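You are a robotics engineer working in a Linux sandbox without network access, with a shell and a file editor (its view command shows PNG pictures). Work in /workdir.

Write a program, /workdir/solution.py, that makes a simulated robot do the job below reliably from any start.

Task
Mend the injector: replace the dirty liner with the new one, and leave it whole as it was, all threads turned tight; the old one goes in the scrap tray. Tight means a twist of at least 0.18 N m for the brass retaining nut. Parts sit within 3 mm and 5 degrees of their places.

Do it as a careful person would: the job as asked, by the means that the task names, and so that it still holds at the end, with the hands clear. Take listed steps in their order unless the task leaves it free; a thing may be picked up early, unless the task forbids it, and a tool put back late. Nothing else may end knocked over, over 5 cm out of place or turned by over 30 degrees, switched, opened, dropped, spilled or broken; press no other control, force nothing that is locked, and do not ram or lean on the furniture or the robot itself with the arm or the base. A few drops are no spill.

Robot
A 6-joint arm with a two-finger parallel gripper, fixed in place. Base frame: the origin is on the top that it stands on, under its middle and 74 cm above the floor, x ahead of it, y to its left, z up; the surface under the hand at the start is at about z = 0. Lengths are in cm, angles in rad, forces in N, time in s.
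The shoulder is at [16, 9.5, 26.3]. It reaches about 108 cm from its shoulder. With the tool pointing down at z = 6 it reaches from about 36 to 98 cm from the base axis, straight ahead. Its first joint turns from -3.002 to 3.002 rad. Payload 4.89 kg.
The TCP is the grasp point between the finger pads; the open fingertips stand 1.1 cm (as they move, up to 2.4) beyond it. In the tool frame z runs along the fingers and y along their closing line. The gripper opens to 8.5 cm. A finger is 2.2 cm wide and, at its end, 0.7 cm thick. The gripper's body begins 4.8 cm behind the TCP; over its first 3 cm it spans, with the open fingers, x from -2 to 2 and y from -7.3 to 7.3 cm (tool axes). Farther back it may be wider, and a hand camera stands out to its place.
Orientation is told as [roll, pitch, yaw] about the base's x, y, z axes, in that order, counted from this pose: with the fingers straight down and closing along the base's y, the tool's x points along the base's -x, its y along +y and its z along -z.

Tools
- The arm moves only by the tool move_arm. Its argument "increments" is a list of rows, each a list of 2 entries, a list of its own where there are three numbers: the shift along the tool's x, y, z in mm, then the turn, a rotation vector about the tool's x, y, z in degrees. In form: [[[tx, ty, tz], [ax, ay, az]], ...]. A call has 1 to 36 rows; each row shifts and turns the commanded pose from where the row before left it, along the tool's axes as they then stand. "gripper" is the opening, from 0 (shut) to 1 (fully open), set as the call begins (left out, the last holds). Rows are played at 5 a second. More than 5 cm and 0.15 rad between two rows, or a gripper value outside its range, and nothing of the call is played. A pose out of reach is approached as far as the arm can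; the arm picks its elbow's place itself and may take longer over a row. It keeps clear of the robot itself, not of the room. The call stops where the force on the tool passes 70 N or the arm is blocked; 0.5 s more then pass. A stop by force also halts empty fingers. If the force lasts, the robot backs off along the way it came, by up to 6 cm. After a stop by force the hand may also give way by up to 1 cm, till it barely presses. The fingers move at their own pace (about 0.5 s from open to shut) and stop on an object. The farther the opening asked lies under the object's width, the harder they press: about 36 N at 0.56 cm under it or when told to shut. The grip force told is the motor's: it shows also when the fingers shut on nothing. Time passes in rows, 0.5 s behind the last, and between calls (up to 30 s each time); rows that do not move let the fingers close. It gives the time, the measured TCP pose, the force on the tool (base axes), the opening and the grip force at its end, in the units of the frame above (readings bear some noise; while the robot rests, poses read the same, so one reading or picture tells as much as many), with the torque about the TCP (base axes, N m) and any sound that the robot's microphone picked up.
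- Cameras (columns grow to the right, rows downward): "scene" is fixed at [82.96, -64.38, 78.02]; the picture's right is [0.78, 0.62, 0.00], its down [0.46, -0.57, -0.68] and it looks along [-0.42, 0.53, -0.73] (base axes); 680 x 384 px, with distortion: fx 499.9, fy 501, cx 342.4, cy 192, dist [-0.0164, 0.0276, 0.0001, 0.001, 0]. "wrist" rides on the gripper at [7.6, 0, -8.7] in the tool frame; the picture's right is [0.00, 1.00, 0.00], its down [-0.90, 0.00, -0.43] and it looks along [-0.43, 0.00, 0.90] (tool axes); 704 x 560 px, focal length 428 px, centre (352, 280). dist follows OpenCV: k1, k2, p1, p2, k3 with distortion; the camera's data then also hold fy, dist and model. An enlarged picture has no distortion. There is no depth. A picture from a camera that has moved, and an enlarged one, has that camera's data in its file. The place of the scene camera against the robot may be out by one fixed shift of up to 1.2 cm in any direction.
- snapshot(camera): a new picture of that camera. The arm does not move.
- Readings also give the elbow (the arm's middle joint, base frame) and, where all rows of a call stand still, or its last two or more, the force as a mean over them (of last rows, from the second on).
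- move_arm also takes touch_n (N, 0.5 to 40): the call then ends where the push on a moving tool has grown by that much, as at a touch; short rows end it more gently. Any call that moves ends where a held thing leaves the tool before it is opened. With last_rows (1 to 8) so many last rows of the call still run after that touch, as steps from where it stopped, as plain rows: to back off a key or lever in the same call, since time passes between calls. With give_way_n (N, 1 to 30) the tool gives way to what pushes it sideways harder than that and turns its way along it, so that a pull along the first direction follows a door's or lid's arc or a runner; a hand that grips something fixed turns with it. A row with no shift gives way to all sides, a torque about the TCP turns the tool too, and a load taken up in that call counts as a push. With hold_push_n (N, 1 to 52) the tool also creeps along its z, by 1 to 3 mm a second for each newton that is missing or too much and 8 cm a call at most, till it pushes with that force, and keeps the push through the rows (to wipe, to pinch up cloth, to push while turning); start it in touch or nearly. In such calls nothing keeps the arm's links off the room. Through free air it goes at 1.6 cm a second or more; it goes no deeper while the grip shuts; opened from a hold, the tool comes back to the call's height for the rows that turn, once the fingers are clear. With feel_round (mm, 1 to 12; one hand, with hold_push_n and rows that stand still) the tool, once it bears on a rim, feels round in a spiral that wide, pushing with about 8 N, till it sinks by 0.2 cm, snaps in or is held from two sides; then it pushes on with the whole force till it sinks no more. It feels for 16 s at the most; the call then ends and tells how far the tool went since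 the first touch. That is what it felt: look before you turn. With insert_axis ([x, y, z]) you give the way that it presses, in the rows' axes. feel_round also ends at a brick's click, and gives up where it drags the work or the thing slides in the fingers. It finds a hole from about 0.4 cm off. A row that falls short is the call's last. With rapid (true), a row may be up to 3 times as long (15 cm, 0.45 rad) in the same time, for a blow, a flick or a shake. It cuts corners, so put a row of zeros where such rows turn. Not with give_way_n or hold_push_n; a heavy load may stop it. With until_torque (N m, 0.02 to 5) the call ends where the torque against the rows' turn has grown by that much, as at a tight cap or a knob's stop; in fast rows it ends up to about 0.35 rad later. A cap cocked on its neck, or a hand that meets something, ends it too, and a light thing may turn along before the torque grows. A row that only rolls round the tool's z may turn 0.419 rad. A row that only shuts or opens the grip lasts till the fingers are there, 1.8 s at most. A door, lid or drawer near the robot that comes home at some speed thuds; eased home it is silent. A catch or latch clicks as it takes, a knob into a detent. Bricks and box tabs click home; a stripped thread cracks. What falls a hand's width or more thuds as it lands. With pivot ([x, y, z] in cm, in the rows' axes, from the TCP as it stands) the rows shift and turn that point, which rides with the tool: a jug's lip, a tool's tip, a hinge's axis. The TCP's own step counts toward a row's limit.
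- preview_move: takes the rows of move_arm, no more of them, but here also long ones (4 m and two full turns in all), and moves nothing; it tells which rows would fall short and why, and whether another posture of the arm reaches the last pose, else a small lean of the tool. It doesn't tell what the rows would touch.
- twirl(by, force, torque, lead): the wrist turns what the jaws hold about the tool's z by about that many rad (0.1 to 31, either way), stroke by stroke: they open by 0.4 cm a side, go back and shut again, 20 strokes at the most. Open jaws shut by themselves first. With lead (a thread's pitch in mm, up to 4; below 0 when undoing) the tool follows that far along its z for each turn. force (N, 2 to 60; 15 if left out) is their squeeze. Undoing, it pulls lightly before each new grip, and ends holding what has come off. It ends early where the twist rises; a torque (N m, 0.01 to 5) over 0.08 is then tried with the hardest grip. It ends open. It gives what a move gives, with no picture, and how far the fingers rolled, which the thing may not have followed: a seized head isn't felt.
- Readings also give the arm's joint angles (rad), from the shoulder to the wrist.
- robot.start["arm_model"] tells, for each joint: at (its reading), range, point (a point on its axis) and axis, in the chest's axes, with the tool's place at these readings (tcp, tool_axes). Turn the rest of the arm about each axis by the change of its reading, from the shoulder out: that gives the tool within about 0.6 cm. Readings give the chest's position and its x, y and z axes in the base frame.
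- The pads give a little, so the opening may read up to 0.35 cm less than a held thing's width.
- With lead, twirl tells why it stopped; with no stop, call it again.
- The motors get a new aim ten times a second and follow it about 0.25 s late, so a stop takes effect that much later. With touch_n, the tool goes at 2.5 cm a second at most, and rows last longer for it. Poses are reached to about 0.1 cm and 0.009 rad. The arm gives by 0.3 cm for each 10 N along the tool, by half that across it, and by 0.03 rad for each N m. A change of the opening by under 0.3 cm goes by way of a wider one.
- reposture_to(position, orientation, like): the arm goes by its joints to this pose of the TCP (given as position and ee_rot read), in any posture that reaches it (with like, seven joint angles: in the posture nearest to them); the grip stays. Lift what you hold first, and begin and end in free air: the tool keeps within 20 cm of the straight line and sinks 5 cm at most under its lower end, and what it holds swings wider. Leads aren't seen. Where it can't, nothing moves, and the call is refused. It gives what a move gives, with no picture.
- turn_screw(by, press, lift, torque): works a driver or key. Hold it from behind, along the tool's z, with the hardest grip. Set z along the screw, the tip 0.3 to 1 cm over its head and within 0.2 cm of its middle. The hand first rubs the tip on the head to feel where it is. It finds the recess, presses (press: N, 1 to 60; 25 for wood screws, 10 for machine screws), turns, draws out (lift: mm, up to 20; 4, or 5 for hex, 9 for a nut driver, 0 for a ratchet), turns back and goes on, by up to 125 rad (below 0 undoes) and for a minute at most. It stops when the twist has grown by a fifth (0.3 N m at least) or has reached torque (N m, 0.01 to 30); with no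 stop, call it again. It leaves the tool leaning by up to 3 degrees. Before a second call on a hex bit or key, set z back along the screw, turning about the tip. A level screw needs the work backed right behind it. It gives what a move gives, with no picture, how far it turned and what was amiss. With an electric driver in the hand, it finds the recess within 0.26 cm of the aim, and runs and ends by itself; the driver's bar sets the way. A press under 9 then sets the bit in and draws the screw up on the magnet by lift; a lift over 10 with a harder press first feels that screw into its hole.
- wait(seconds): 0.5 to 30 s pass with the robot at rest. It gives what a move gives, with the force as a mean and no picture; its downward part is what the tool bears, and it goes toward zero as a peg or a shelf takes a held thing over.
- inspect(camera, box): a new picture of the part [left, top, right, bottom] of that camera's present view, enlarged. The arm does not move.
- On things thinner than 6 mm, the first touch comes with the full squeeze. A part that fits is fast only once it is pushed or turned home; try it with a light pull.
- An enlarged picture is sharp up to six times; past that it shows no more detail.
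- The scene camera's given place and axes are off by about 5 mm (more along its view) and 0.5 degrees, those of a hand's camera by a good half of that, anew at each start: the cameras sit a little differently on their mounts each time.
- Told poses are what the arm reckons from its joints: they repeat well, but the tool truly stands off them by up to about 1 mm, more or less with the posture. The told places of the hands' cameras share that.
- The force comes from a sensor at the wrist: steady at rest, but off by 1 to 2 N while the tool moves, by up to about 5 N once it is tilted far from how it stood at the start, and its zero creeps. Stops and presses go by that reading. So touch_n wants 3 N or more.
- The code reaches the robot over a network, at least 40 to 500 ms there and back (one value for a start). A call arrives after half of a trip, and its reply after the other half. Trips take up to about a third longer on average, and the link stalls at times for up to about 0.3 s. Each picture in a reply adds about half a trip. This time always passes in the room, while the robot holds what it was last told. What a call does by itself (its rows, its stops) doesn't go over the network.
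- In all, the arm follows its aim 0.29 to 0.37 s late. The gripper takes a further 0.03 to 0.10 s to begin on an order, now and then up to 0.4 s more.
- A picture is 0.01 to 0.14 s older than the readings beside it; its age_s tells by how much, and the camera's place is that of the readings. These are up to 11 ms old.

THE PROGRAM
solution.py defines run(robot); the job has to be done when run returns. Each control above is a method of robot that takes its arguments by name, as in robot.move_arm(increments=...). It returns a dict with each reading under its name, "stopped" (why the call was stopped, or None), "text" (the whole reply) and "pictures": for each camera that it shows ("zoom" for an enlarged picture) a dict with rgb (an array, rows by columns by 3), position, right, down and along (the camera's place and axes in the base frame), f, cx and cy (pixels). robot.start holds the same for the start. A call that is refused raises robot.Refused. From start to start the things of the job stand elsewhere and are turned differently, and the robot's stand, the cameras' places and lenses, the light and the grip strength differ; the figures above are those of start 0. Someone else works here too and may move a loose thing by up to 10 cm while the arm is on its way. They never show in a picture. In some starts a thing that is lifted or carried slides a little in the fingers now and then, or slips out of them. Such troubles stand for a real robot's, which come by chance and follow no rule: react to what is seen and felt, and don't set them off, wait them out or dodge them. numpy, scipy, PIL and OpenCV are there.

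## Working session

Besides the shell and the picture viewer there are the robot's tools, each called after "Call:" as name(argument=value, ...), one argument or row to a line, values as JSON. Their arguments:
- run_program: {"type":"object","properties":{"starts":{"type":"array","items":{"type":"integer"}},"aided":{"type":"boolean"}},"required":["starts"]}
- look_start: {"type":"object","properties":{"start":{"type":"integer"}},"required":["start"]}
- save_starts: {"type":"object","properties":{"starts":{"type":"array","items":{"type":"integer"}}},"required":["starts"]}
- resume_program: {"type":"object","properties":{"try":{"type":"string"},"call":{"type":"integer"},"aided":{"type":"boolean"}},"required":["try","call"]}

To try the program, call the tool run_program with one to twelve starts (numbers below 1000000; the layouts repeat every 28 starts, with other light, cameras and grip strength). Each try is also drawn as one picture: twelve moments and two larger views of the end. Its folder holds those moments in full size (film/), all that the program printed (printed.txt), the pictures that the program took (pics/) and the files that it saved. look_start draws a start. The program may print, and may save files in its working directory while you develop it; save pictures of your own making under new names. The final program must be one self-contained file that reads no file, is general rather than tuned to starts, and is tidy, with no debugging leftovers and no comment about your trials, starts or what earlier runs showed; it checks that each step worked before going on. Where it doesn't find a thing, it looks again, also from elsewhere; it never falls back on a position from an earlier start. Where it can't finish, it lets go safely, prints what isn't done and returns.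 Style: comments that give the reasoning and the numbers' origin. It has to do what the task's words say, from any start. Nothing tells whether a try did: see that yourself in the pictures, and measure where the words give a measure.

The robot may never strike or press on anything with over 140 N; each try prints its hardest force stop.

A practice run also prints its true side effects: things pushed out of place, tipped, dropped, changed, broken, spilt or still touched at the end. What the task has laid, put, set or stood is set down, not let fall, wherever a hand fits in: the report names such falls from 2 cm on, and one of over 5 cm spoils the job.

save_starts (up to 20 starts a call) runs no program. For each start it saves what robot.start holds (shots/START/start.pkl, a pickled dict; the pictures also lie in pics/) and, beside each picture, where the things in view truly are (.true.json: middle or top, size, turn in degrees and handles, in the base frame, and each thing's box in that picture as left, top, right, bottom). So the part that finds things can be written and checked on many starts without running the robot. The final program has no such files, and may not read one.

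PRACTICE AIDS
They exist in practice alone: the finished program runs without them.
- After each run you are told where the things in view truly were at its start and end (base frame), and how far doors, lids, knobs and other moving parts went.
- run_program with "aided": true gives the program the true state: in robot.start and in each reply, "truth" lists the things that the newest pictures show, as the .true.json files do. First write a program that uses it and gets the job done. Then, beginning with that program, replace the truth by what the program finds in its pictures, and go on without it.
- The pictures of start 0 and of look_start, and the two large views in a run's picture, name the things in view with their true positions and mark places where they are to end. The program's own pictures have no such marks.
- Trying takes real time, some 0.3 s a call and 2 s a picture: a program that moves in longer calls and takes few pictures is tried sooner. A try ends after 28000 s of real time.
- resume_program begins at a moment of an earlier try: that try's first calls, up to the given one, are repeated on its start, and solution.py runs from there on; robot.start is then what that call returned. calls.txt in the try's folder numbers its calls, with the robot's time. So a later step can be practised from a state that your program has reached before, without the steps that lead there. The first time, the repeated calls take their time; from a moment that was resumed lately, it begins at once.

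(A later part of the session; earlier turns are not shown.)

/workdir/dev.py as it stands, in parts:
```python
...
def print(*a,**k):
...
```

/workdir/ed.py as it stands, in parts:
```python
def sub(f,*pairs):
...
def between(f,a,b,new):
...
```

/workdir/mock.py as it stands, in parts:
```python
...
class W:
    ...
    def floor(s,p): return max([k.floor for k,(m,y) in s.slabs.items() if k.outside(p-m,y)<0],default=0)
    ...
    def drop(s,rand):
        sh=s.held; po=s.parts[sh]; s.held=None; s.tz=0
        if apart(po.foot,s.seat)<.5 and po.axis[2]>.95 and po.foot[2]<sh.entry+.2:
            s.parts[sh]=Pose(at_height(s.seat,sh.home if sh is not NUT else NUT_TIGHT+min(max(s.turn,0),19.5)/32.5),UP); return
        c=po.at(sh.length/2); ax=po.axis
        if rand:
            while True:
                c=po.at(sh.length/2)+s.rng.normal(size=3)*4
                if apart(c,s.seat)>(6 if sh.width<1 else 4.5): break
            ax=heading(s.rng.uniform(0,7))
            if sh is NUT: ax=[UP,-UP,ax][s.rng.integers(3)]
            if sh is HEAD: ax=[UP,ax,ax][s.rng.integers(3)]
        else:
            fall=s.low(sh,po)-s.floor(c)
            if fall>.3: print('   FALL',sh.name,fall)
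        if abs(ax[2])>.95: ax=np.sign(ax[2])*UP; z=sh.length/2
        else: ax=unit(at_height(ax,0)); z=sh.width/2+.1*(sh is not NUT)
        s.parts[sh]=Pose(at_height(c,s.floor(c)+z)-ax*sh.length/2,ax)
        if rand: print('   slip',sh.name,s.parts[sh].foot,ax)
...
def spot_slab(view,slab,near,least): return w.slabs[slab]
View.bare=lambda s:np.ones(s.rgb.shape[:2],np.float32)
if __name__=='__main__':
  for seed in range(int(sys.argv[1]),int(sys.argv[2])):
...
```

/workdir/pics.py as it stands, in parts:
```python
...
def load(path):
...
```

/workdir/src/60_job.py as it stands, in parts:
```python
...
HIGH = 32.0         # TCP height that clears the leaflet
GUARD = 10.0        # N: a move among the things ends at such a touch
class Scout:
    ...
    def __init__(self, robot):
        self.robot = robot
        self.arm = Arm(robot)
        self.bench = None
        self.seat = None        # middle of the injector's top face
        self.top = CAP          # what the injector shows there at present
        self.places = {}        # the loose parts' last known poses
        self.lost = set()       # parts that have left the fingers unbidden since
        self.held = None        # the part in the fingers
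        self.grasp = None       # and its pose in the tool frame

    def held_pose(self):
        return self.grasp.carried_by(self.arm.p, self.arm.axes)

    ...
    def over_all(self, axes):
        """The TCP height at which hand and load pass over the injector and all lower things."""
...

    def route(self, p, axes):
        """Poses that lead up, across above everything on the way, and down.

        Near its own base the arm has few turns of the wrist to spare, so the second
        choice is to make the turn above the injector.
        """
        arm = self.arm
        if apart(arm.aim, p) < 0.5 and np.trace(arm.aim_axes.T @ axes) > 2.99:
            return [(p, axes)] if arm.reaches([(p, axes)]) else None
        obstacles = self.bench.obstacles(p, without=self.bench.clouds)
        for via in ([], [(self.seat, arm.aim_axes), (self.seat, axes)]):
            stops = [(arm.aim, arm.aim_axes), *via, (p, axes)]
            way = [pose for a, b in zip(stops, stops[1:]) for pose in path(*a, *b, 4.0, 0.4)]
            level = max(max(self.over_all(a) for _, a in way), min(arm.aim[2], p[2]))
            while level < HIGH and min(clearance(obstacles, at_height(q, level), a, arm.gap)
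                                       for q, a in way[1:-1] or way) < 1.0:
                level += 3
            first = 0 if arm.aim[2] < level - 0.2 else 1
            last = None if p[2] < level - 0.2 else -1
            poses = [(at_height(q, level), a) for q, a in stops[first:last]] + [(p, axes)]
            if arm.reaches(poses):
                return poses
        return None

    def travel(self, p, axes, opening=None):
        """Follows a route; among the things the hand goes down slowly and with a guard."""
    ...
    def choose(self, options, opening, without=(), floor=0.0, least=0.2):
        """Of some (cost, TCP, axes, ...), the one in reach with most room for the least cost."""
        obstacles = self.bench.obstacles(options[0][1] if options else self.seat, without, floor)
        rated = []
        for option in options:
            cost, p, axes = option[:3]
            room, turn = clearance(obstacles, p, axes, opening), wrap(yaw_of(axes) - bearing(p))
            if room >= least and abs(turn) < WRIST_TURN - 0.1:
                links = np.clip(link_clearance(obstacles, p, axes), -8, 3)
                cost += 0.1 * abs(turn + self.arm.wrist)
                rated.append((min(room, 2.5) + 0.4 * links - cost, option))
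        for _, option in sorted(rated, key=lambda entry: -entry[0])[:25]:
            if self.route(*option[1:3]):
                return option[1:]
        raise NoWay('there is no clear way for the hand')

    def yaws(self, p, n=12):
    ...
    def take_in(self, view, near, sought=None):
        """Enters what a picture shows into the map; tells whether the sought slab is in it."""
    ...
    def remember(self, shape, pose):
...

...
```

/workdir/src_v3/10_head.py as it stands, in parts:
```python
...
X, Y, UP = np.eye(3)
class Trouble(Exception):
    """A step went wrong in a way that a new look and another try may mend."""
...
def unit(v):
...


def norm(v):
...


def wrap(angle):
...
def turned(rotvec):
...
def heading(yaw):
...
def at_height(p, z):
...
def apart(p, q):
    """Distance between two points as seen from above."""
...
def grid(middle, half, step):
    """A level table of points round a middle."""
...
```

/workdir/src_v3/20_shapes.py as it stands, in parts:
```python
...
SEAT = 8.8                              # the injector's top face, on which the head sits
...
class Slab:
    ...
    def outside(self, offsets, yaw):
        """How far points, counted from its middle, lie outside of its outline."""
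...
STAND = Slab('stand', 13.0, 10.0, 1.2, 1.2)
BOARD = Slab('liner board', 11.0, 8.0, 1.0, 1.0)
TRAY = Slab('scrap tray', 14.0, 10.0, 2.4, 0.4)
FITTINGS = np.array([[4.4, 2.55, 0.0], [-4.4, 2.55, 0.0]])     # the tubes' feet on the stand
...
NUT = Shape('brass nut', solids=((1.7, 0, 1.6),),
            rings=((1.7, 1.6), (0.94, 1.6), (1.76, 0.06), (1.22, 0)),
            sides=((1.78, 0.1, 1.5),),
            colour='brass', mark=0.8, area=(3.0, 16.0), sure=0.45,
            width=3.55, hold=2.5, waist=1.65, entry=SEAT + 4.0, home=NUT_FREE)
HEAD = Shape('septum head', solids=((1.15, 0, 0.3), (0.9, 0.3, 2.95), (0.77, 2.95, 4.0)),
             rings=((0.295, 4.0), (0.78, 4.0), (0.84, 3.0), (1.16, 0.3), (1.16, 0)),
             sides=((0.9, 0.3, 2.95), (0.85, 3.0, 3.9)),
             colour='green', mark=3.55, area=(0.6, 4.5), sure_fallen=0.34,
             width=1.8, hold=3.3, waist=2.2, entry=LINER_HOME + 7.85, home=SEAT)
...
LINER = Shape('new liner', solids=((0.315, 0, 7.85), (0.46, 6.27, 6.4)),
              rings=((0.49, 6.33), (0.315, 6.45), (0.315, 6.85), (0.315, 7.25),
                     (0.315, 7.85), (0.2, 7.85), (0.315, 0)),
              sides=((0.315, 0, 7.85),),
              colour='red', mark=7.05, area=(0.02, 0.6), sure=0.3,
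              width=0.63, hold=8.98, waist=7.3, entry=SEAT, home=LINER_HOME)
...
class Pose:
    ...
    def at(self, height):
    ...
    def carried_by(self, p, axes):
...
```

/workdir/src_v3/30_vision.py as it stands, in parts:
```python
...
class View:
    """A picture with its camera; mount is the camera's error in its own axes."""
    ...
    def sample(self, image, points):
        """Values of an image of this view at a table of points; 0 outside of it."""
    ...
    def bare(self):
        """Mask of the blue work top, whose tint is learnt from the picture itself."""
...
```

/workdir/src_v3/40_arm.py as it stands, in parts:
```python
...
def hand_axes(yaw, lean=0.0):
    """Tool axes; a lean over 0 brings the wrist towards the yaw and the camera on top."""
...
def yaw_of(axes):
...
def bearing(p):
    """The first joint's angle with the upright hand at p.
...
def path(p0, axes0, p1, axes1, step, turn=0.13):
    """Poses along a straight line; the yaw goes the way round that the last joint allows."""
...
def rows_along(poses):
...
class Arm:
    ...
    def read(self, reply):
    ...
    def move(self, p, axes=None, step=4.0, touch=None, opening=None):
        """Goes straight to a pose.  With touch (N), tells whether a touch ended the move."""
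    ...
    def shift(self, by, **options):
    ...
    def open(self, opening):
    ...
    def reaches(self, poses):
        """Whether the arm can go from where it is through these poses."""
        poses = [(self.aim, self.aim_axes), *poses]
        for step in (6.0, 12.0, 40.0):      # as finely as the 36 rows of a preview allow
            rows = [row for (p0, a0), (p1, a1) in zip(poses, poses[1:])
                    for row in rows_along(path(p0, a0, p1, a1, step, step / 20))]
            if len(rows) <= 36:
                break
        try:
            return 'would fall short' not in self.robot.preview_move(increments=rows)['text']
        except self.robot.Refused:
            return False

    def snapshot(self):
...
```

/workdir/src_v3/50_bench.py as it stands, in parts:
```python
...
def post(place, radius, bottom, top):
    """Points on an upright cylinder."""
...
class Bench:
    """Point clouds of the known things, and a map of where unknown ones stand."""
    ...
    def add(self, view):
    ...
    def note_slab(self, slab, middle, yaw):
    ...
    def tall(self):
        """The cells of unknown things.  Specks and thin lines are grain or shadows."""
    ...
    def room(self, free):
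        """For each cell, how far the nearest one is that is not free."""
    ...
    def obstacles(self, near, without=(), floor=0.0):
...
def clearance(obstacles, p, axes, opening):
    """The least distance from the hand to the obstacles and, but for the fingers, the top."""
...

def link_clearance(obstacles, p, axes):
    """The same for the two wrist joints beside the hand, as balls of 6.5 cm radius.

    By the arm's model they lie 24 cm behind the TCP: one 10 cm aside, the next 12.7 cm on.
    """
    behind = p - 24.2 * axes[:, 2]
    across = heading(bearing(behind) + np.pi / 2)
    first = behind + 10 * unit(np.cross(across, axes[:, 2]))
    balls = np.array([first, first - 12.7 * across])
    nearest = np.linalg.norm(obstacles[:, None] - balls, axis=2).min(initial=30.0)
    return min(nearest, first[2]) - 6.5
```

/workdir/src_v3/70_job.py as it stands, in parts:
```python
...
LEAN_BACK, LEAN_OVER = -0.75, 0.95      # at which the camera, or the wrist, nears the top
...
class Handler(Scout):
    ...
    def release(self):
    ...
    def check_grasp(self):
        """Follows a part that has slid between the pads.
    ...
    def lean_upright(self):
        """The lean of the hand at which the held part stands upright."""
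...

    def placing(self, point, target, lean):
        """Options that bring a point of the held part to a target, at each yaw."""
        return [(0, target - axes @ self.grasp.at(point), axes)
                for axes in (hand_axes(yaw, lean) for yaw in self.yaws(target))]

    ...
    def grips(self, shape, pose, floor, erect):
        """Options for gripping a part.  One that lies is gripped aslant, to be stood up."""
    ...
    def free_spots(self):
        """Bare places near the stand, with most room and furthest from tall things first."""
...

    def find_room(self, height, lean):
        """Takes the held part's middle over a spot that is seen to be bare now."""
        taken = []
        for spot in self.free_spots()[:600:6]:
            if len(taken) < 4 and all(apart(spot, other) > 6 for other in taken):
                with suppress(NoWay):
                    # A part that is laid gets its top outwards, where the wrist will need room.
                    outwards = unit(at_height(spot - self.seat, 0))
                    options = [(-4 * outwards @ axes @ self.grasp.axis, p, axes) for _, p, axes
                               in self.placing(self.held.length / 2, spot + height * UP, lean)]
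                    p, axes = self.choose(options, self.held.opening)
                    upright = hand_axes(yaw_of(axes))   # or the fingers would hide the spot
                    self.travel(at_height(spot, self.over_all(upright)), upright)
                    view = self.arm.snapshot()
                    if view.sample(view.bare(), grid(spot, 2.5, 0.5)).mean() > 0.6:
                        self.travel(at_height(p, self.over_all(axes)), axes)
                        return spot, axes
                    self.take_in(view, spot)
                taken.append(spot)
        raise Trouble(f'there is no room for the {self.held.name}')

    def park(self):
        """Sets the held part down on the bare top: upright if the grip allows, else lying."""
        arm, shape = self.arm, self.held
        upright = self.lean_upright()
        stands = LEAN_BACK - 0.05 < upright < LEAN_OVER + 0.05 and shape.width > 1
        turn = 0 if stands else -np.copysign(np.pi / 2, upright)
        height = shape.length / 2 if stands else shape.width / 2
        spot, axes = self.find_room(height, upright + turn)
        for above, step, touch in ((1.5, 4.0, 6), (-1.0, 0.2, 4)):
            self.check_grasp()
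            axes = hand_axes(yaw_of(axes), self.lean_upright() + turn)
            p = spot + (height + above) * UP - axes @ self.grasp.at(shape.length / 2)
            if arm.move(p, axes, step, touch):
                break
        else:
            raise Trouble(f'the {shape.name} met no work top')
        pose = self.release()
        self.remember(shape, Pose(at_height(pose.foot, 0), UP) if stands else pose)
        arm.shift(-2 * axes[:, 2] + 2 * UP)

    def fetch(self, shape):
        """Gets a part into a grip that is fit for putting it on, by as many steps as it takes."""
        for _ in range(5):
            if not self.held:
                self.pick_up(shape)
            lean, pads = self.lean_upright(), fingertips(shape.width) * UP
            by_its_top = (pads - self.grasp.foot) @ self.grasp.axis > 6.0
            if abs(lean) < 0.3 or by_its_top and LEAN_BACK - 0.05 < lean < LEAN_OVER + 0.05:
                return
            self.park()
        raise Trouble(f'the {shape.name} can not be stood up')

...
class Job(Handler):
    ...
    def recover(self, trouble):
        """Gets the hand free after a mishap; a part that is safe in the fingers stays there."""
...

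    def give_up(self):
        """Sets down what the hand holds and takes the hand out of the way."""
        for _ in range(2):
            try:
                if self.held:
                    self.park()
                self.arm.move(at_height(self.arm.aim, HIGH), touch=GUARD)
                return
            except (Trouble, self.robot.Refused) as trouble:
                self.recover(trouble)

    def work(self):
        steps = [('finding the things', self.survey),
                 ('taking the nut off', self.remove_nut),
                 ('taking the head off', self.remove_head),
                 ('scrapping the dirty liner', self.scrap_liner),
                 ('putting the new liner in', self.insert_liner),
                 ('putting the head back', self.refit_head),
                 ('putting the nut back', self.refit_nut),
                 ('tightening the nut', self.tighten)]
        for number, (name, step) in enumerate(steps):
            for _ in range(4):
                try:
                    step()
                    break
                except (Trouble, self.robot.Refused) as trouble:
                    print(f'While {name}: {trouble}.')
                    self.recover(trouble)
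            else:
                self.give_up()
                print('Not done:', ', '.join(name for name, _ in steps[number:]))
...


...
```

```bash
cd /workdir && cat pics.py | head -20; cat dat.py | head -30; ls runs/019_start16/pics | grep -v zoom | grep png | head -40; grep "spot_slab -> (" runs/019_start16/log.txt | cut -c1-100 | head; grep calibrate runs/019_start16/log.txt
```

```text
import json,cv2,numpy as np,glob
def load(path):
    if not path.endswith('.png'): path=glob.glob(path+'*.png')[0]
    d=json.load(open(path[:-4]+'.json'))
    for k in ('position','right','down','along'): d[k]=np.array(d[k],float)
    d['rgb']=cv2.imread(path)[:,:,::-1].copy(); return d
def rect(p,c,z,half,res):
    g=np.arange(-half,half,res); X,Y=np.meshgrid(c[0]+g,c[1]-g)
    d=np.stack([X,Y,X*0+z],-1)-p['position']; w=d@p['along']
    return cv2.remap(p['rgb'],(p['cx']+p['f']*(d@p['right'])/w).astype('f4'),(p['cy']+p['f']*(d@p['down'])/w).astype('f4'),1)
import sys,glob,pickle,time
exec(''.join(open(f).read() for f in sorted(glob.glob('src/[0-9]*.py'))))
np.set_printoptions(precision=2,suppress=True,linewidth=200)
SH={s.name:s for s in (NUT,HEAD,LINER,OLD_LINER)}
def data(name=None):
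    for f in sorted(glob.glob('runs/*/data.pkl')):
        for d in pickle.load(open(f,'rb')):
            if name and name not in d['name']: continue
            d['run']=f.split('/')[1]; d['shape']=SH[d['name']]
            k={'brass nut':'nut'}.get(d['name'],d['name'])
            d['t']=[v for n,v in d['truth'].items() if k in n and 'centre' in v][0]
            yield d
def sheet(ims,cols,sc,out='my/m.jpg'):
    ims=[cv2.resize(np.ascontiguousarray(i),None,fx=sc,fy=sc,interpolation=cv2.INTER_AREA) for i in ims]
    while len(ims)%cols: ims.append(ims[0]*0)
    cv2.imwrite(out,np.vstack([np.hstack(ims[i:i+cols]) for i in range(0,len(ims),cols)])[:,:,::-1])
def old():
    from ex import pairs
    from pics import load
    import re
    for r in ('016_start20','016_start22','016_start23','016_start31'):
        for f,m,l in list(pairs('runs/'+r))[::2]:
            g=re.search(r'TRUE dirty liner (\[.*?\]) tilt (\S+) yaw (\S+)',l); vs=[]
            for x in f:
                v=View(load(x),m); vs.append(dict(rgb=v.rgb,f=v.f[0],cx=v.centre[0],cy=v.centre[1],position=v.eye,right=v.axes[:,0],down=v.axes[:,1],along=v.axes[:,2]))
            yield dict(run=r,name='dirty liner',shape=OLD_LINER,search=vs,ex=vs,tall=np.zeros((0,3)),t=dict(centre=eval(g[1]),tilt=int(g[2]),yaw=float(g[3])))
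000_scene.png
000_wrist.png
002_scene.png
004_wrist.png
019_wrist.png
027_wrist.png
078_wrist.png
112_wrist.png
142_wrist.png
159_wrist.png
259_wrist.png
296_wrist.png
332_wrist.png
372_wrist.png
450_wrist.png
493_wrist.png
532_wrist.png
546_wrist.png
582_wrist.png
618_wrist.png
658_wrist.png
698_wrist.png
spot_slab -> ([ 51.1  -20.72   0.  ],3.14) stand TRUE injector stand [51.0, -21.0, 4.4] tilt 0 yaw 1
spot_slab -> ([ 35.8  -19.82   0.  ],2.71) liner board TRUE liner board [35.5, -20.0, 2.2] tilt 0 ya
spot_slab -> ([ 70.9  -22.82   0.  ],0.44) scrap tray TRUE scrap tray [70.8, -22.8, 1.2] tilt 0 yaw 
spot_slab -> ([ 51.1  -21.02   0.  ],3.14) stand TRUE injector stand [51.0, -21.0, 4.4] tilt 0 yaw 1
spot_slab -> ([ 35.8  -20.12   0.  ],2.79) liner board TRUE liner board [35.5, -20.0, 2.2] tilt 0 ya
spot_slab -> ([ 50.88 -21.19   0.  ],3.14) stand TRUE injector stand [51.0, -21.0, 4.4] tilt 0 yaw 1
spot_slab -> ([ 70.68 -22.99   0.  ],0.44) scrap tray TRUE scrap tray [70.8, -22.8, 1.2] tilt 0 yaw 
spot_slab -> ([ 70.38 -23.29   0.  ],0.44) scrap tray TRUE scrap tray [70.8, -22.8, 1.2] tilt 0 yaw 
spot_slab -> ([ 51.11 -20.84   0.  ],3.14) stand TRUE injector stand [51.0, -20.9, 4.4] tilt 0 yaw -
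spot_slab -> ([ 35.51 -19.94   0.  ],2.79) liner board TRUE liner board [35.5, -20.0, 2.2] tilt 0 ya
calibrate -> None mount [-0.0757 -0.0999  0.0322  0.0009  0.002  -0.0001] seat [ 51.1  -21.02   8.8 ]
```

```bash
cd /workdir && cat > t10.py <<'E'
from dat import *
from pics import load
d='runs/019_start16/pics/'
seat=np.array([51,-21,SEAT]); b=Bench(seat)
for n in ('002_scene','004_wrist','019_wrist','027_wrist'): b.add(View(load(d+n+'.png')))
b.note_slab(STAND,at_height(seat,0),3.14); b.note_slab(BOARD,np.array([35.5,-20,0]),2.75); b.note_slab(TRAY,np.array([70.7,-22.9,0]),.44)
im=np.dstack([b.unseen*100+b.tall()*155]*3).astype(np.uint8)
ij=lambda p:(int((p[0]-seat[0]+55)*2),int((p[1]-seat[1]+55)*2))
for p,c in (((42.5,-10),(0,0,255)),((0,0),(255,0,0)),(seat,(0,255,0))): cv2.circle(im,ij(p),3,c,-1)
cv2.imwrite('my/m.jpg',cv2.resize(im[::-1],None,fx=3,fy=3,interpolation=0))
j=Job.__new__(Job); j.bench=b; j.arm=type('A',(),{'wrist':0})
pose=Pose(np.array([43.52,-13.81,0.23]),unit(np.array([-0.22,0.97,0.04])))
ob=b.obstacles(pose.foot)
for c,p,ax in j.grips(LINER,pose,0,True):
    if c<10: print(round(c,2),p,round(yaw_of(ax),2),ax[:,2],clearance(ob,p,ax,LINER.opening),link_clearance(ob,p,ax),wrap(yaw_of(ax)-bearing(p)))
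E
python3 t10.py
```

```text
0.68 [41.67 -5.65  2.59] 1.79 [ 0.17 -0.73 -0.66] 0.0 -4.974938135521925 2.3310178705372433
0.78 [41.71 -5.84  2.68] -1.35 [ 0.15 -0.66 -0.73] 0.0 -3.1904800777967157 -0.8063630643957334
```

View /workdir/my/m.jpg

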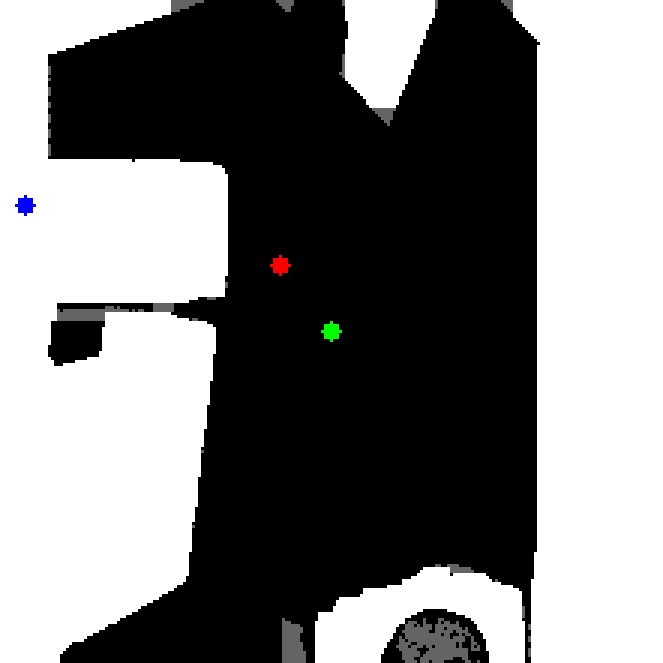

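```bash
cd /workdir && for s in 1 5 7 9 10 14; do echo "--- $s"; grep "===\|>>>\|DROP\|MOVE \|^park\|^nudge\|^examine\|^grip.*liner\|^sits" runs/019_start$s/log.txt | sed 's/park -> None.*/park/' | sed -n '/scrap_liner -> /,$p' | cut -c1-150; done
```

```text
--- 1
=== scrap_liner -> None 
grip -> None new liner grasp [-0.008  0.     8.91 ] [ 0.002  0.    -1.   ]
DROP carry new liner [ 60.99 -30.15  19.26]
>>> While putting the new liner in: the part slipped from the fingers.
sits -> False 
examine -> Pose([ 60.98 -30.08   0.  ],[0. 0. 1.],0.00) TRUE new liner [61.0, -30.1, 3.9] tilt 0 yaw -26.0
grip -> None new liner grasp [-0.042  0.     8.98 ] [ 0.004  0.    -1.   ]
sits -> True 
=== insert_liner -> None 
MOVE head [ 3.23 -3.36  0.  ]
examine -> Pose([ 37.39 -35.98   0.  ],[0. 0. 1.],0.00) TRUE septum head [37.4, -35.9, 1.8] tilt 0 yaw -13.0
sits -> True 
=== refit_head -> None 
=== refit_nut -> None 
>>> The nut is tight at 0.38 N m.
=== tighten -> None 
>>> The injector is mended.
--- 5
=== scrap_liner -> None 
grip -> None new liner grasp [-0.104  0.     8.96 ] [ 0.003  0.    -1.   ]
DROP carry new liner [ 56.24 -30.26  19.46]
>>> While putting the new liner in: the part slipped from the fingers.
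sits -> False 
examine -> Pose([ 56.19 -30.38   0.  ],[0. 0. 1.],0.00) TRUE new liner [56.2, -30.4, 3.9] tilt 0 yaw -4.0
grip -> None new liner grasp [0.075 0.    9.   ] [-0.005  0.    -1.   ]
sits -> True 
=== insert_liner -> None 
MOVE head [ 2.87 -8.97  0.  ]
examine -> None TRUE septum head [39.1, -39.0, 1.8] tilt 0 yaw -13.0
examine -> Pose([ 39.09 -39.02   0.  ],[0. 0. 1.],0.00) TRUE septum head [39.1, -39.0, 1.8] tilt 0 yaw -13.0
sits -> True 
=== refit_head -> None 
MOVE stand [ 4.4  -2.24  0.  ]
>>> While putting the nut back: the part slipped from the fingers.
examine -> Pose([ 53.03 -39.74   0.  ],[0. 0. 1.],0.00) TRUE brass retaining nut [53.0, -39.7, 0.8] tilt 0 yaw 147.0
=== refit_nut -> None 
>>> The nut is tight at 0.39 N m.
=== tighten -> None 
>>> The injector is mended.
--- 7
=== scrap_liner -> None 
MOVE board [ 3.9  -4.75  0.  ]
grip -> None new liner grasp [0.011 0.    8.96 ] [ 0.  0. -1.]
DROP carry new liner [ 53.39 -30.06  19.66]
>>> While putting the new liner in: the part slipped from the fingers.
sits -> False 
examine -> None TRUE new liner [58.0, -36.7, 0.4] tilt 88 yaw 117.0
examine -> Pose([ 61.57 -35.17   0.29],[-0.92 -0.39  0.05],0.55) TRUE new liner [58.0, -36.7, 0.4] tilt 88 yaw 117.0
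grip -> None new liner grasp [3.737 0.    7.915] [-0.624  0.    -0.781]
sits -> True 
=== insert_liner -> None 
sits -> True 
=== refit_head -> None 
MOVE stand [-3.56  2.57  0.  ]
=== refit_nut -> None 
>>> The nut is tight at 0.36 N m.
=== tighten -> None 
>>> The injector is mended.
--- 9
=== scrap_liner -> None 
MOVE board [ 0.04 -4.14  0.  ]
grip -> None new liner grasp [-0.06  0.    9.04] [ 0.004  0.    -1.   ]
DROP tilt new liner [ 53.06 -35.58  20.73]
>>> While putting the new liner in: the part slipped from the fingers.
sits -> False 
examine -> Pose([ 64.51 -44.33   0.22],[-0.77  0.64  0.04],0.60) TRUE new liner [61.6, -41.7, 0.4] tilt 88 yaw -132.0
grip -> None new liner grasp [-1.303  0.     2.289] [0.978 0.    0.207]
park
examine -> Pose([ 40.79 -40.68   0.22],[-0.88 -0.48  0.05],0.58) TRUE new liner [37.4, -42.5, 0.4] tilt 88 yaw -64.0
grip -> None new liner grasp [3.673 0.    7.798] [-0.623  0.    -0.782]
sits -> False 
>>> While putting the new liner in: the new liner does not sit in its place.
sits -> True 
=== insert_liner -> None 
sits -> True 
=== refit_head -> None 
MOVE stand [6.19 3.73 0.  ]
=== refit_nut -> None 
>>> The nut is tight at 0.41 N m.
=== tighten -> None 
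>>> The injector is mended.
--- 10
=== scrap_liner -> None 
grip -> None new liner grasp [-0.033  0.     9.04 ] [ 0.002  0.    -1.   ]
DROP carry new liner [ 52.82 -25.3   19.72]
>>> While putting the new liner in: the part slipped from the fingers.
sits -> False 
examine -> Pose([ 52.82 -25.36   1.2 ],[0. 0. 1.],0.00) TRUE new liner [52.8, -25.2, 5.3] tilt 0 yaw -39.0
grip -> None new liner grasp [0.039 0.    9.06 ] [-0.002  0.    -1.   ]
sits -> True 
=== insert_liner -> None 
MOVE head [-8.25  2.91  0.  ]
examine -> None TRUE septum head [38.9, -34.0, 1.8] tilt 0 yaw -16.0
examine -> Pose([ 38.95 -34.17   0.  ],[0. 0. 1.],0.00) TRUE septum head [38.9, -34.0, 1.8] tilt 0 yaw -16.0
>>> While putting the head back: the part slipped from the fingers.
sits -> False 
examine -> Pose([ 39.33 -34.28   0.  ],[0. 0. 1.],0.00) TRUE septum head [39.3, -34.1, 1.8] tilt 0 yaw -27.0
sits -> True 
=== refit_head -> None 
MOVE nut [-6.82 -3.85  0.  ]
examine -> Pose([ 49.48 -35.62   0.  ],[0. 0. 1.],0.00) TRUE brass retaining nut [49.5, -35.5, 0.8] tilt 0 yaw 137.0
=== refit_nut -> None 
>>> The nut is tight at 0.40 N m.
=== tighten -> None 
>>> The injector is mended.
--- 14
=== scrap_liner -> None 
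grip -> None new liner grasp [0.006 0.    9.   ] [ 0.002  0.    -1.   ]
DROP tilt new liner [ 66.06 -29.41  20.09]
>>> While putting the new liner in: the part slipped from the fingers.
sits -> False 
examine -> None TRUE new liner [51.9, -40.3, 0.4] tilt 88 yaw -11.0
examine -> Pose([ 52.82 -36.46   0.37],[-0.27 -0.96  0.01],0.58) TRUE new liner [51.9, -40.3, 0.4] tilt 88 yaw -11.0
grip -> None new liner grasp [0.143 0.    2.943] [-0.869  0.    -0.494]
park
examine -> Pose([ 55.97 -35.22   0.4 ],[ 0.52 -0.85  0.01],0.56) TRUE new liner [58.1, -38.6, 0.4] tilt 88 yaw 34.0
grip -> None new liner grasp [3.911 0.    7.725] [-0.646  0.    -0.764]
sits -> True 
=== insert_liner -> None 
MOVE head [-1.83 -5.5   0.  ]
examine -> Pose([ 40.48 -39.12   0.  ],[0. 0. 1.],0.00) TRUE septum head [40.5, -39.2, 1.8] tilt 0 yaw -14.0
sits -> True 
=== refit_head -> None 
MOVE nut [2.53 9.16 0.  ]
examine -> None TRUE brass retaining nut [49.5, -40.6, 0.8] tilt 0 yaw 145.0
examine -> Pose([ 49.47 -40.64   0.  ],[0. 0. 1.],0.00) TRUE brass retaining nut [49.5, -40.6, 0.8] tilt 0 yaw 145.0
=== refit_nut -> None 
>>> The nut is tight at 0.34 N m.
=== tighten -> None 
>>> The injector is mended.
```

```bash
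cd /workdir && n=$(grep -n "does not sit" runs/019_start9/log.txt | cut -d: -f1); sed -n "$((n-16)),$((n+8))p" runs/019_start9/log.txt | cut -c1-220;  n=$(grep -n "While putting the nut back" runs/019_start5/log.txt | cut -d: -f1); sed -n "$((n-12)),$((n+2))p" runs/019_start5/log.txt | cut -c1-260; n=$(grep -n "While putting the head back" runs/019_start10/log.txt | cut -d: -f1); sed -n "$((n-8)),$((n+2))p" runs/019_start10/log.txt | cut -c1-260
```

```text
    fit injector Pose([ 48.9  -33.91   8.8 ],[0. 0. 1.],0.81) guess [ 48.88 -34.05   8.8 ] TRUE injector stand [49.0, -33.9, 4.4] tilt 0 yaw 0.0
  #235 inspect
    fit new liner Pose([ 49.28 -31.73  10.79],[-0.01 -0.04  1.  ],0.40) guess [ 49.29 -31.56  10.82] TRUE new liner [49.4, -31.7, 14.6] tilt 2 yaw 113.0
see_grasp new liner [ 3.82  -0.021  7.718] [-0.591  0.    -0.807] 0.4
check_grasp -> None new liner grasp [3.673 0.    7.798] [-0.623  0.    -0.782]
  #236 t337.1 n1 d[27.2 -0.  -3.8] r[-0.  0. -0.] {'touch_n': 10.0} p[48.49, -35.9, 17.79] rot[0.0, -0.676, 1.382] F[-0.6, -0.2, 0.5] Tz-0.03 gap0.65 gf29.1 j6 -2.613 
  #237 t345.1 n36 d[43.7  0.  54.9] r[0. 0. 0.] {'touch_n': 4} p[48.55, -35.92, 11.25] rot[0.0, -0.675, 1.381] F[-0.4, -0.5, 1.5] Tz-0.02 gap0.65 gf28.2 j6 -2.613 ['stopped in row 36: the force on the tool changed by as 
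  #238 t346.3 n2 d[0. 0. 0.] r[0. 0. 0.] {} p[48.55, -35.91, 11.26] rot[0.0, -0.676, 1.382] F[-0.55, -0.76, 1.22] Tz-0.02 gap0.65 gf29.3 j6 -2.611 
  #239 t347.6 n1 d[0. 0. 0.] r[0. 0. 0.] {'gripper': 0.262} p[48.54, -35.91, 11.26] rot[0.0, -0.676, 1.384] F[-0.73, 0.04, 0.93] Tz-0.04 gap2.21 gf0.1 j6 -2.615 
  #240 t348.6 n1 d[-18.7   0.  -23.5] r[0. 0. 0.] {} p[48.48, -35.86, 14.29] rot[0.0, -0.674, 1.384] F[-0.4, 0.0, 0.4] Tz-0.03 gap2.21 gf0.1 j6 -2.613 
  #242 t349.8 n1 d[-24.6   0.  -30.8] r[0. 0. 0.] {} p[48.53, -35.84, 18.22] rot[-0.002, -0.672, 1.384] F[-1.1, -0.1, 0.4] Tz-0.08 gap2.21 gf0.1 j6 -2.613 
  #243 t351.8 n6 d[-18.    0.    7.5] r[ 0. 39. -0.] {} p[48.9, -33.98, 18.27] rot[0.0, 0.0, 1.384] F[-0.3, -1.3, 0.6] Tz0.01 gap2.21 gf0.1 j6 -2.302 
  #244 t354.0 n1 d[ 0.   0.  33.8] r[0. 0. 0.] {'touch_n': 10.0} p[48.82, -33.95, 14.85] rot[0.0, 0.002, 1.384] F[0.3, -1.0, 0.9] Tz0.0 gap2.21 gf0.0 j6 -2.302 
  #245 inspect
    fit injector Pose([ 48.88 -34.12   8.8 ],[0. 0. 1.],0.56) guess [ 48.81 -34.38   8.8 ] TRUE injector stand [49.0, -33.9, 4.4] tilt 0 yaw 0.0
sits -> False 
>>> While putting the new liner in: the new liner does not sit in its place.
  #246 t356.6 n1 d[  0.    0.  -31.5] r[0. 0. 0.] {'touch_n': 10.0} p[48.87, -33.94, 18.01] rot[0.0, 0.002, 1.384] F[0.9, -0.6, 0.8] Tz0.0 gap2.21 gf0.0 j6 -2.3 
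  #248 t358.9 n1 d[ 0.   0.  31.5] r[0. 0. 0.] {'touch_n': 10.0} p[48.89, -33.94, 14.87] rot[0.0, 0.002, 1.384] F[-0.2, -0.9, 1.0] Tz0.01 gap2.21 gf0.1 j6 -2.3 
  #249 inspect
    fit injector Pose([ 48.88 -34.1    8.8 ],[0. 0. 1.],0.56) guess [ 48.81 -34.37   8.8 ] TRUE injector stand [49.0, -33.9, 4.4] tilt 0 yaw 0.0
sits -> True 
=== insert_liner -> None 
  #252 t361.5 n4 d[  82.5 -111.7    8. ] r[ 0.  0. -1.] {} p[58.41, -44.04, 14.02] rot[0.007, -0.001, 1.402] F[0.1, -0.5, 1.1] Tz0.0 gap2.21 gf0.0 j6 -2.295 
  #253 t364.6 n2 d[ 0.   0.  56.5] r[0. 0. 0.] {'touch_n': 10.0, 'gripper': 0.4} p[58.43, -44.03, 8.31] rot[0.005, 0.0, 1.409] F[-0.4, -0.9, 1.1] Tz0.01 gap3.41 gf0.0 j6 -2.304 
  #282 t445.1 n1 d[-0.1 -0.3  0. ] r[0. 0. 0.] {} p[49.43, -40.6, 2.5] rot[-0.002, 0.003, -1.405] F[0.4, -1.1, 0.3] Tz0.02 gap5.17 gf0.0 j6 0.426 
  #283 t446.4 n1 d[0.2 0.5 0. ] r[0. 0. 0.] {} p[49.54, -40.56, 2.47] rot[-0.003, 0.003, -1.404] F[0.6, -1.2, 0.3] Tz0.02 gap5.17 gf0.0 j6 0.428 
  #284 t447.7 n1 d[ 0.  -0.4  0. ] r[0. 0. 0.] {} p[49.54, -40.56, 2.48] rot[-0.002, 0.003, -1.405] F[0.4, -1.2, 0.5] Tz0.02 gap5.17 gf0.2 j6 0.428 
  #285 t449.0 n1 d[ 0.  -0.4  0. ] r[0. 0. 0.] {} p[49.4, -40.5, 2.5] rot[-0.002, 0.003, -1.405] F[0.5, -1.1, 0.7] Tz0.01 gap5.17 gf0.1 j6 0.426 
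  #286 t451.5 n2 d[0. 0. 0.] r[0. 0. 0.] {'gripper': 0.0} p[49.4, -40.49, 2.5] rot[-0.002, 0.003, -1.405] F[0.38, -1.01, 0.7] Tz0.02 gap3.49 gf42.8 j6 0.426 
grip -> None brass nut grasp [-0.094  0.     2.5  ] [ 0.003  0.    -1.   ]
  #287 inspect
    fit brass nut Pose([ 49.39 -40.53   0.03],[0.   0.01 1.  ],0.63) guess [ 49.41 -40.58   0.  ] TRUE brass retaining nut [49.4, -40.6, 0.8] tilt 0 yaw 143.0
see_grasp brass nut [-0.045 -0.014  2.467] [ 0.014 -0.    -1.   ] 0.63
  #288 t454.0 n3 d[  0.   0. -15.] r[0. 0. 0.] {'touch_n': 7} p[49.43, -40.56, 4.01] rot[-0.002, 0.003, -1.405] F[0.5, -1.2, -0.7] Tz0.0 gap3.49 gf42.6 j6 0.426 
  #291 t457.5 n4 d[   0.     0.  -125.1] r[0. 0. 0.] {} p[49.43, -40.53, 16.51] rot[0.002, 0.0, -1.405] F[0.6, -1.2, 0.4] Tz0.0 gap0.0 gf34.6 j6 0.426 ['stopped in row 4: the held thing left the tool; the commanded pose is now the measured one']
  #292 t459.0 n2 d[0. 0. 0.] r[0. 0. 0.] {} p[49.43, -40.53, 16.5] rot[0.002, 0.0, -1.405] F[0.69, -1.22, 0.25] Tz0.01 gap0.0 gf34.6 j6 0.426 
>>> While putting the nut back: the part slipped from the fingers.
  #293 t460.7 n1 d[0. 0. 0.] r[0. 0. 0.] {'gripper': 0.606} p[49.43, -40.53, 16.5] rot[0.0, 0.0, -1.405] F[0.61, -1.11, 0.23] Tz0.01 gap5.17 gf0.0 j6 0.426 
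  #294 t462.4 n1 d[  0.    0.  -11.3] r[0. 0. 0.] {'touch_n': 10.0} p[49.42, -40.51, 17.65] rot[0.002, 0.0, -1.405] F[0.4, -1.0, 0.5] Tz-0.01 gap5.17 gf0.0 j6 0.426 
  #244 t314.7 n10 d[ 0.   0.  49.8] r[0. 0. 0.] {'touch_n': 6} p[38.96, -34.15, 3.23] rot[-0.002, -0.002, 1.419] F[-0.6, 0.6, 0.9] Tz0.0 gap3.4 gf0.1 j6 -2.51 
  #245 t316.2 n2 d[0. 0. 0.] r[0. 0. 0.] {'gripper': 0.0} p[38.96, -34.15, 3.23] rot[-0.002, -0.002, 1.419] F[-0.32, 0.11, 0.96] Tz-0.01 gap1.76 gf40.1 j6 -2.51 
grip -> None septum head grasp [-0.009  0.     3.23 ] [-0.002  0.    -1.   ]
  #246 inspect
    fit septum head Pose([ 38.97 -34.16   0.03],[-0.   -0.01  1.  ],0.48) guess [ 38.97 -34.14   0.  ] TRUE septum head [38.9, -34.0, 1.8] tilt 0 yaw -16.0
see_grasp septum head [ 0.015 -0.002  3.2  ] [ 0.003  0.    -1.   ] 0.48
  #247 t318.1 n3 d[  0.   0. -15.] r[0. 0. 0.] {'touch_n': 7} p[38.94, -34.15, 4.72] rot[-0.002, -0.002, 1.419] F[0.0, -0.2, -0.8] Tz-0.02 gap1.76 gf39.6 j6 -2.51 
  #250 t319.9 n3 d[   0.     0.  -100.8] r[0. 0. 0.] {} p[38.94, -34.12, 14.79] rot[-0.002, -0.002, 1.419] F[0.5, 0.1, 0.1] Tz-0.02 gap0.0 gf32.4 j6 -2.51 
>>> While putting the head back: the part slipped from the fingers.
  #251 t321.1 n1 d[0. 0. 0.] r[0. 0. 0.] {'gripper': 0.4} p[38.95, -34.13, 14.81] rot[-0.002, -0.002, 1.419] F[0.35, 0.41, 0.11] Tz-0.02 gap3.4 gf0.0 j6 -2.51 
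  #252 t323.2 n1 d[  0.    0.  -30.1] r[0. 0. 0.] {'touch_n': 10.0} p[38.88, -34.18, 17.8] rot[-0.002, -0.002, 1.419] F[0.2, 0.2, 0.1] Tz-0.02 gap3.4 gf0.1 j6 -2.512 
```

```bash
cd /workdir && python3 - <<'E'
from ed import *
sub('40_arm.py','''        for step in (6.0, 12.0, 40.0):      # as finely as the 36 rows of a preview allow
            rows = [row for (p0, a0), (p1, a1) in zip(poses, poses[1:])
                    for row in rows_along(path(p0, a0, p1, a1, step, step / 20))]
''','''        for step in (2, 3, 5, 8, 15, 40):       # as finely as the 36 rows of a preview allow
            rows = [row for (p0, a0), (p1, a1) in zip(poses, poses[1:])
                    for row in rows_along(path(p0, a0, p1, a1, step, 0.2 + step / 20))]
''')
sub('50_bench.py','''def link_clearance(obstacles, p, axes):
''','''def folding(p, axes):
    """How much nearer than 38 cm the wrist comes to the first joint's axis.

    By preview_move, the arm meets its own body from 36 to 26 cm on, as it is turned.
    """
    return max(38 - apart(p - 24.2 * axes[:, 2], 6 * X), 0)


def link_clearance(obstacles, p, axes):
''')
sub('60_job.py','''        self.grasp = None       # and its pose in the tool frame
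''','''        self.grasp = None       # and its pose in the tool frame
        self.chosen = None      # the pose of the hand that was picked last
        self.shunned = []       # picked poses after which something went wrong
''',
'''                cost += 0.1 * abs(turn + self.arm.wrist)
''','''                cost += 0.1 * abs(turn + self.arm.wrist) + 0.2 * folding(p, axes)
                cost += 2 * sum(norm(p - q) < 3 and np.trace(axes.T @ a) > 2.8
                                for q, a in self.shunned)
''',
'''            if self.route(*option[1:3]):
                return option[1:]
''','''            if self.route(*option[1:3]):
                self.chosen = option[1:3]
                return option[1:]
''')
between('70_job.py','    def find_room(','    def fetch(','''    def can_erect(self, p, axes):
        """Whether the held part, laid down from this pose, could be gripped to be stood up."""
        pose = self.grasp.carried_by(p, axes)
        options = [option for option in self.grips(self.held, pose, 0.0, True) if option[0] < 10]
        with suppress(NoWay):
            return bool(self.choose(options, self.held.opening, least=0.6))
        return False

    def find_room(self, height, lean, stands):
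        """Takes the held part's middle over a spot that is seen to be bare now."""
        taken = []
        for spot in self.free_spots()[:1200:6]:
            if len(taken) == 8 or any(apart(spot, other) < 6 for other in taken):
                continue
            taken.append(spot)
            # A part that is laid gets its top outwards, where the wrist will need room.
            outwards = unit(at_height(spot - self.seat, 0))
            options = [(-4 * outwards @ axes @ self.grasp.axis, p, axes) for _, p, axes
                       in self.placing(self.held.length / 2, spot + height * UP, lean)
                       if stands or self.can_erect(p, axes)]
            with suppress(NoWay):
                p, axes = self.choose(options, self.held.opening)
                upright = hand_axes(yaw_of(axes))   # or the fingers would hide the spot
                self.travel(at_height(spot, self.over_all(upright)), upright)
                view = self.arm.snapshot()
                if view.sample(view.bare(), grid(spot, 2.5, 0.5)).mean() > 0.6:
                    self.travel(at_height(p, self.over_all(axes)), axes)
                    return spot, axes
                self.take_in(view, spot)
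        raise Trouble(f'there is no room for the {self.held.name}')

    def park(self):
        """Sets the held part down on the bare top: upright if the grip allows, else lying."""
        arm, shape = self.arm, self.held
        upright = self.lean_upright()
        stands = LEAN_BACK - 0.05 < upright < LEAN_OVER + 0.05 and shape.width > 1
        turn = 0 if stands else np.clip(self.lean_flat(), LEAN_BACK, LEAN_OVER) - upright
        height = shape.length / 2 if stands else shape.width / 2
        spot, axes = self.find_room(height, upright + turn, stands)
        for above, step, touch in ((1.5, 4.0, 6), (-1.0, 0.2, 4)):
            self.check_grasp()
            axes = hand_axes(yaw_of(axes), self.lean_upright() + turn)
            p = spot + (height + above) * UP - axes @ self.grasp.at(shape.length / 2)
            if arm.move(p, axes, step, touch):
                break
        else:
            raise Trouble(f'the {shape.name} met no work top')
        pose = self.release()
        self.remember(shape, Pose(at_height(pose.foot, 0), UP) if stands else pose)
        arm.shift(-2 * axes[:, 2] + 2 * UP)

''')
sub('70_job.py','''    def placing(self''','''    def lean_flat(self):
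        """Of the two leans at which it lies flat, the one that the hand comes nearer to."""
        return min(wrap(self.lean_upright() + np.array([1, -1]) * np.pi / 2),
                   key=lambda lean: abs(lean - 0.4))

    def placing(self''',
'''        upright = self.lean_upright()
        flat = min(wrap(upright + np.pi / 2), wrap(upright - np.pi / 2),
                   key=lambda lean: abs(lean - 0.4))
''','''        flat = self.lean_flat()
''',
'''        arm = self.arm
        if self.held:
            shape, pose = self.held, self.held_pose()
''','''        arm = self.arm
        if self.chosen and not isinstance(trouble, Slipped):
            self.shunned.append(self.chosen)
        if self.held:
            shape, pose = self.held, self.held_pose()
''')
between('70_job.py','    def give_up(','    def work(','''    def give_up(self):
        """Sets down what the hand holds and takes the hand out of the way."""
        for attempt in range(4):
            try:
                if self.held and attempt < 2:
                    self.park()
                elif self.held:     # for want of a better place, on whatever is below
                    self.arm.move(at_height(self.arm.aim, 0), step=0.5, touch=4)
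                    self.release()
                self.arm.move(at_height(self.arm.aim, HIGH), touch=GUARD)
                return
            except (Trouble, self.robot.Refused) as trouble:
                self.recover(trouble)

''')
E
cat >> t10.py <<'E'
print('free space')
for sh,pose in ((LINER,Pose(np.array([60,0,.3]),unit(np.array([1,0,.04])))),(HEAD,Pose(np.array([60,0,1.15]),unit(np.array([1,0,-.06])))),(NUT,Pose(np.array([60,0,1.75]),X))):
  for c,p,ax in j.grips(sh,pose,0,True):
    if c<10: print(sh.name,round(c,2),p,ax[:,2],clearance(np.zeros((0,3)),p,ax,sh.opening))
E
python3 t10.py; python3 mock.py 0 40 0.006 2>&1 | grep -v "does not show" | grep -B8 "False\|Error" | head -120
```

```text
0.68 [41.67 -5.65  2.59] 1.79 [ 0.17 -0.73 -0.66] 0.0 -4.974938135521925 2.3310178705372433
0.78 [41.71 -5.84  2.68] -1.35 [ 0.15 -0.66 -0.73] 0.0 -3.1904800777967157 -0.8063630643957334
free space
new liner 0.68 [68.37  0.    2.66] [-0.75  0.   -0.66] 4.320669600354523
new liner 0.78 [68.17 -0.    2.75] [-0.68  0.   -0.73] 1.2855522955978507
septum head 0.88 [63.07 -0.    2.62] [-0.68  0.   -0.73] 1.1513476532422136
brass nut 0.72 [62.63  0.    2.44] [-0.75  0.   -0.66] 4.108031556875291
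brass nut 0.82 [62.44 -0.    2.53] [-0.68  0.   -0.73] 1.0635845165874533
   True 153 300
-- 8
   slip brass nut [ 50.22 -19.59   0.  ] [0. 0. 1.]
While putting the nut back: the part slipped from the fingers.
While putting the nut back: there is no clear way for the hand.
While putting the nut back: there is no clear way for the hand.
While putting the nut back: there is no clear way for the hand.
Not done: putting the nut back, tightening the nut
   False 135 249
--
While taking the nut off: the part slipped from the fingers.
   slip new liner [ 48.36 -29.43   0.42] [ 0.95 -0.3   0.  ]
While putting the new liner in: the part slipped from the fingers.
While putting the nut back: there is no clear way for the hand.
While putting the nut back: there is no clear way for the hand.
While putting the nut back: there is no clear way for the hand.
While putting the nut back: there is no clear way for the hand.
Not done: putting the nut back, tightening the nut
   False 160 296
--
   slip brass nut [ 43.39 -17.24   1.6 ] [-0. -0. -1.]
While taking the nut off: the part slipped from the fingers.
   slip septum head [ 48.21 -32.93   1.  ] [-0.09  1.    0.  ]
While putting the head back: the part slipped from the fingers.
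While putting the head back: there is no clear way for the hand.
While putting the head back: there is no clear way for the hand.
While putting the head back: there is no clear way for the hand.
Not done: putting the head back, putting the nut back, tightening the nut
   False 138 243
```

```bash
cd /workdir && python3 - <<'E'
s=open('mock.py').read()
old=s[s.index("        if rand:\n            while True:"):s.index("        else:\n            fall=")]
new='''        if rand:
            while True:
                c=po.at(sh.length/2)+s.rng.normal(size=3)*4
                ax=heading(s.rng.uniform(0,7))
                if sh is NUT: ax=[UP,-UP,ax][s.rng.integers(3)]
                if sh is HEAD: ax=[UP,ax,ax][s.rng.integers(3)]
                if sh.width<1: ax=[UP,ax,ax][s.rng.integers(3)]
                fr=Rotation.align_vectors([ax],[UP])[0].as_matrix()
                body=c+post(0*X,sh.width/2,-sh.length/2,sh.length/2)@fr.T
                posts=[(s.seat,2.1),(s.slabs[BOARD][0],.9)]+[(s.seat+f*k,.2+.5*(k==1)) for f in FITTINGS for k in (1,)]
                posts+=[(o.foot,1.8) for k,o in s.parts.items() if k is not sh and o.foot[2]<1.5 and o.axis[2]>.9]
                if len({s.floor(b) for b in body})==1 and all(apart(b,m)>r for b in body for m,r in posts) and not any(-.4<TRAY.outside(b-s.slabs[TRAY][0],s.slabs[TRAY][1])<0 for b in body): break
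'''
s=s.replace(old,new)
s=s.replace("View.bare=lambda s:np.ones(s.rgb.shape[:2],np.float32)","View.bare=lambda s:np.ones(s.rgb.shape[:2],np.float32)\nView.mask=lambda s,c:np.ones(s.rgb.shape[:2],np.uint8)")
open('mock.py','w').write(s)
E
(python3 mock.py 0 100 0.008 > my/m1.txt 2>&1 &  python3 mock.py 100 200 0.008 > my/m2.txt 2>&1; wait); cat my/m1.txt my/m2.txt > my/m.txt; grep -c slip\  my/m.txt; grep -c True my/m.txt; python3 - <<'E'
for b in open('/workdir/my/m.txt').read().split('-- ')[1:]:
    if 'False' in b or 'Error' in b or 'FALL' in b or 'HITS' in b or 'POOR' in b or 'ORING' in b:
        L=b.split('\n'); o=[]
        for l in L:
            if l not in o and 'slipped from' not in l and 'Not done' not in l: o.append(l)
        print(' | '.join(x.strip() for x in o))
E
```

```text
198
193
8 | slip brass nut [ 44.94 -27.39   2.97] [ 1.   -0.04  0.  ] | While putting the nut back: the fingers can not get round the brass nut. | False 246 500 | 
31 | slip septum head [ 46.36 -28.55   2.2 ] [ 1.   -0.07  0.  ] | While putting the head back: the fingers can not get round the septum head. | False 237 488 | 
60 | slip brass nut [ 53.07 -17.15   1.6 ] [-0. -0. -1.] | slip dirty liner [ 46.35 -23.98   1.2 ] [0. 0. 1.] | While scrapping the dirty liner: the dirty liner is nowhere to be seen. | False 148 346 | 
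95 | slip brass nut [ 44.79 -26.57   2.97] [-0.11  0.99  0.  ] | While putting the nut back: there is no clear way for the hand. | False 130 234 | 
130 | slip brass nut [ 45.21 -22.23   2.8 ] [-0. -0. -1.] | slip septum head [ 46.35 -14.1    1.  ] [-0.66  0.75  0.  ] | slip new liner [ 66.75 -28.16   1.  ] [0. 0. 1.] | While putting the nut back: there is no room for the brass nut. | False 151 277 | 
145 | slip brass nut [ 45.23 -26.94   2.97] [0.82 0.57 0.  ] | While putting the nut back: there is no clear way for the hand. | False 120 207 | 
164 | slip brass nut [ 52.88 -26.38   1.2 ] [0. 0. 1.] | slip dirty liner [ 30.19 -20.84   0.4 ] [0. 0. 1.] | slip dirty liner [ 27.71 -18.     0.42] [-0.5   0.87  0.  ] | FALL brass nut 6.958424632419338 | POOR GRIP septum head 0.1 3.85 | While tightening the nut: the fingers shut to 1.8 cm, not on the brass nut. | False 178 332 | 
```

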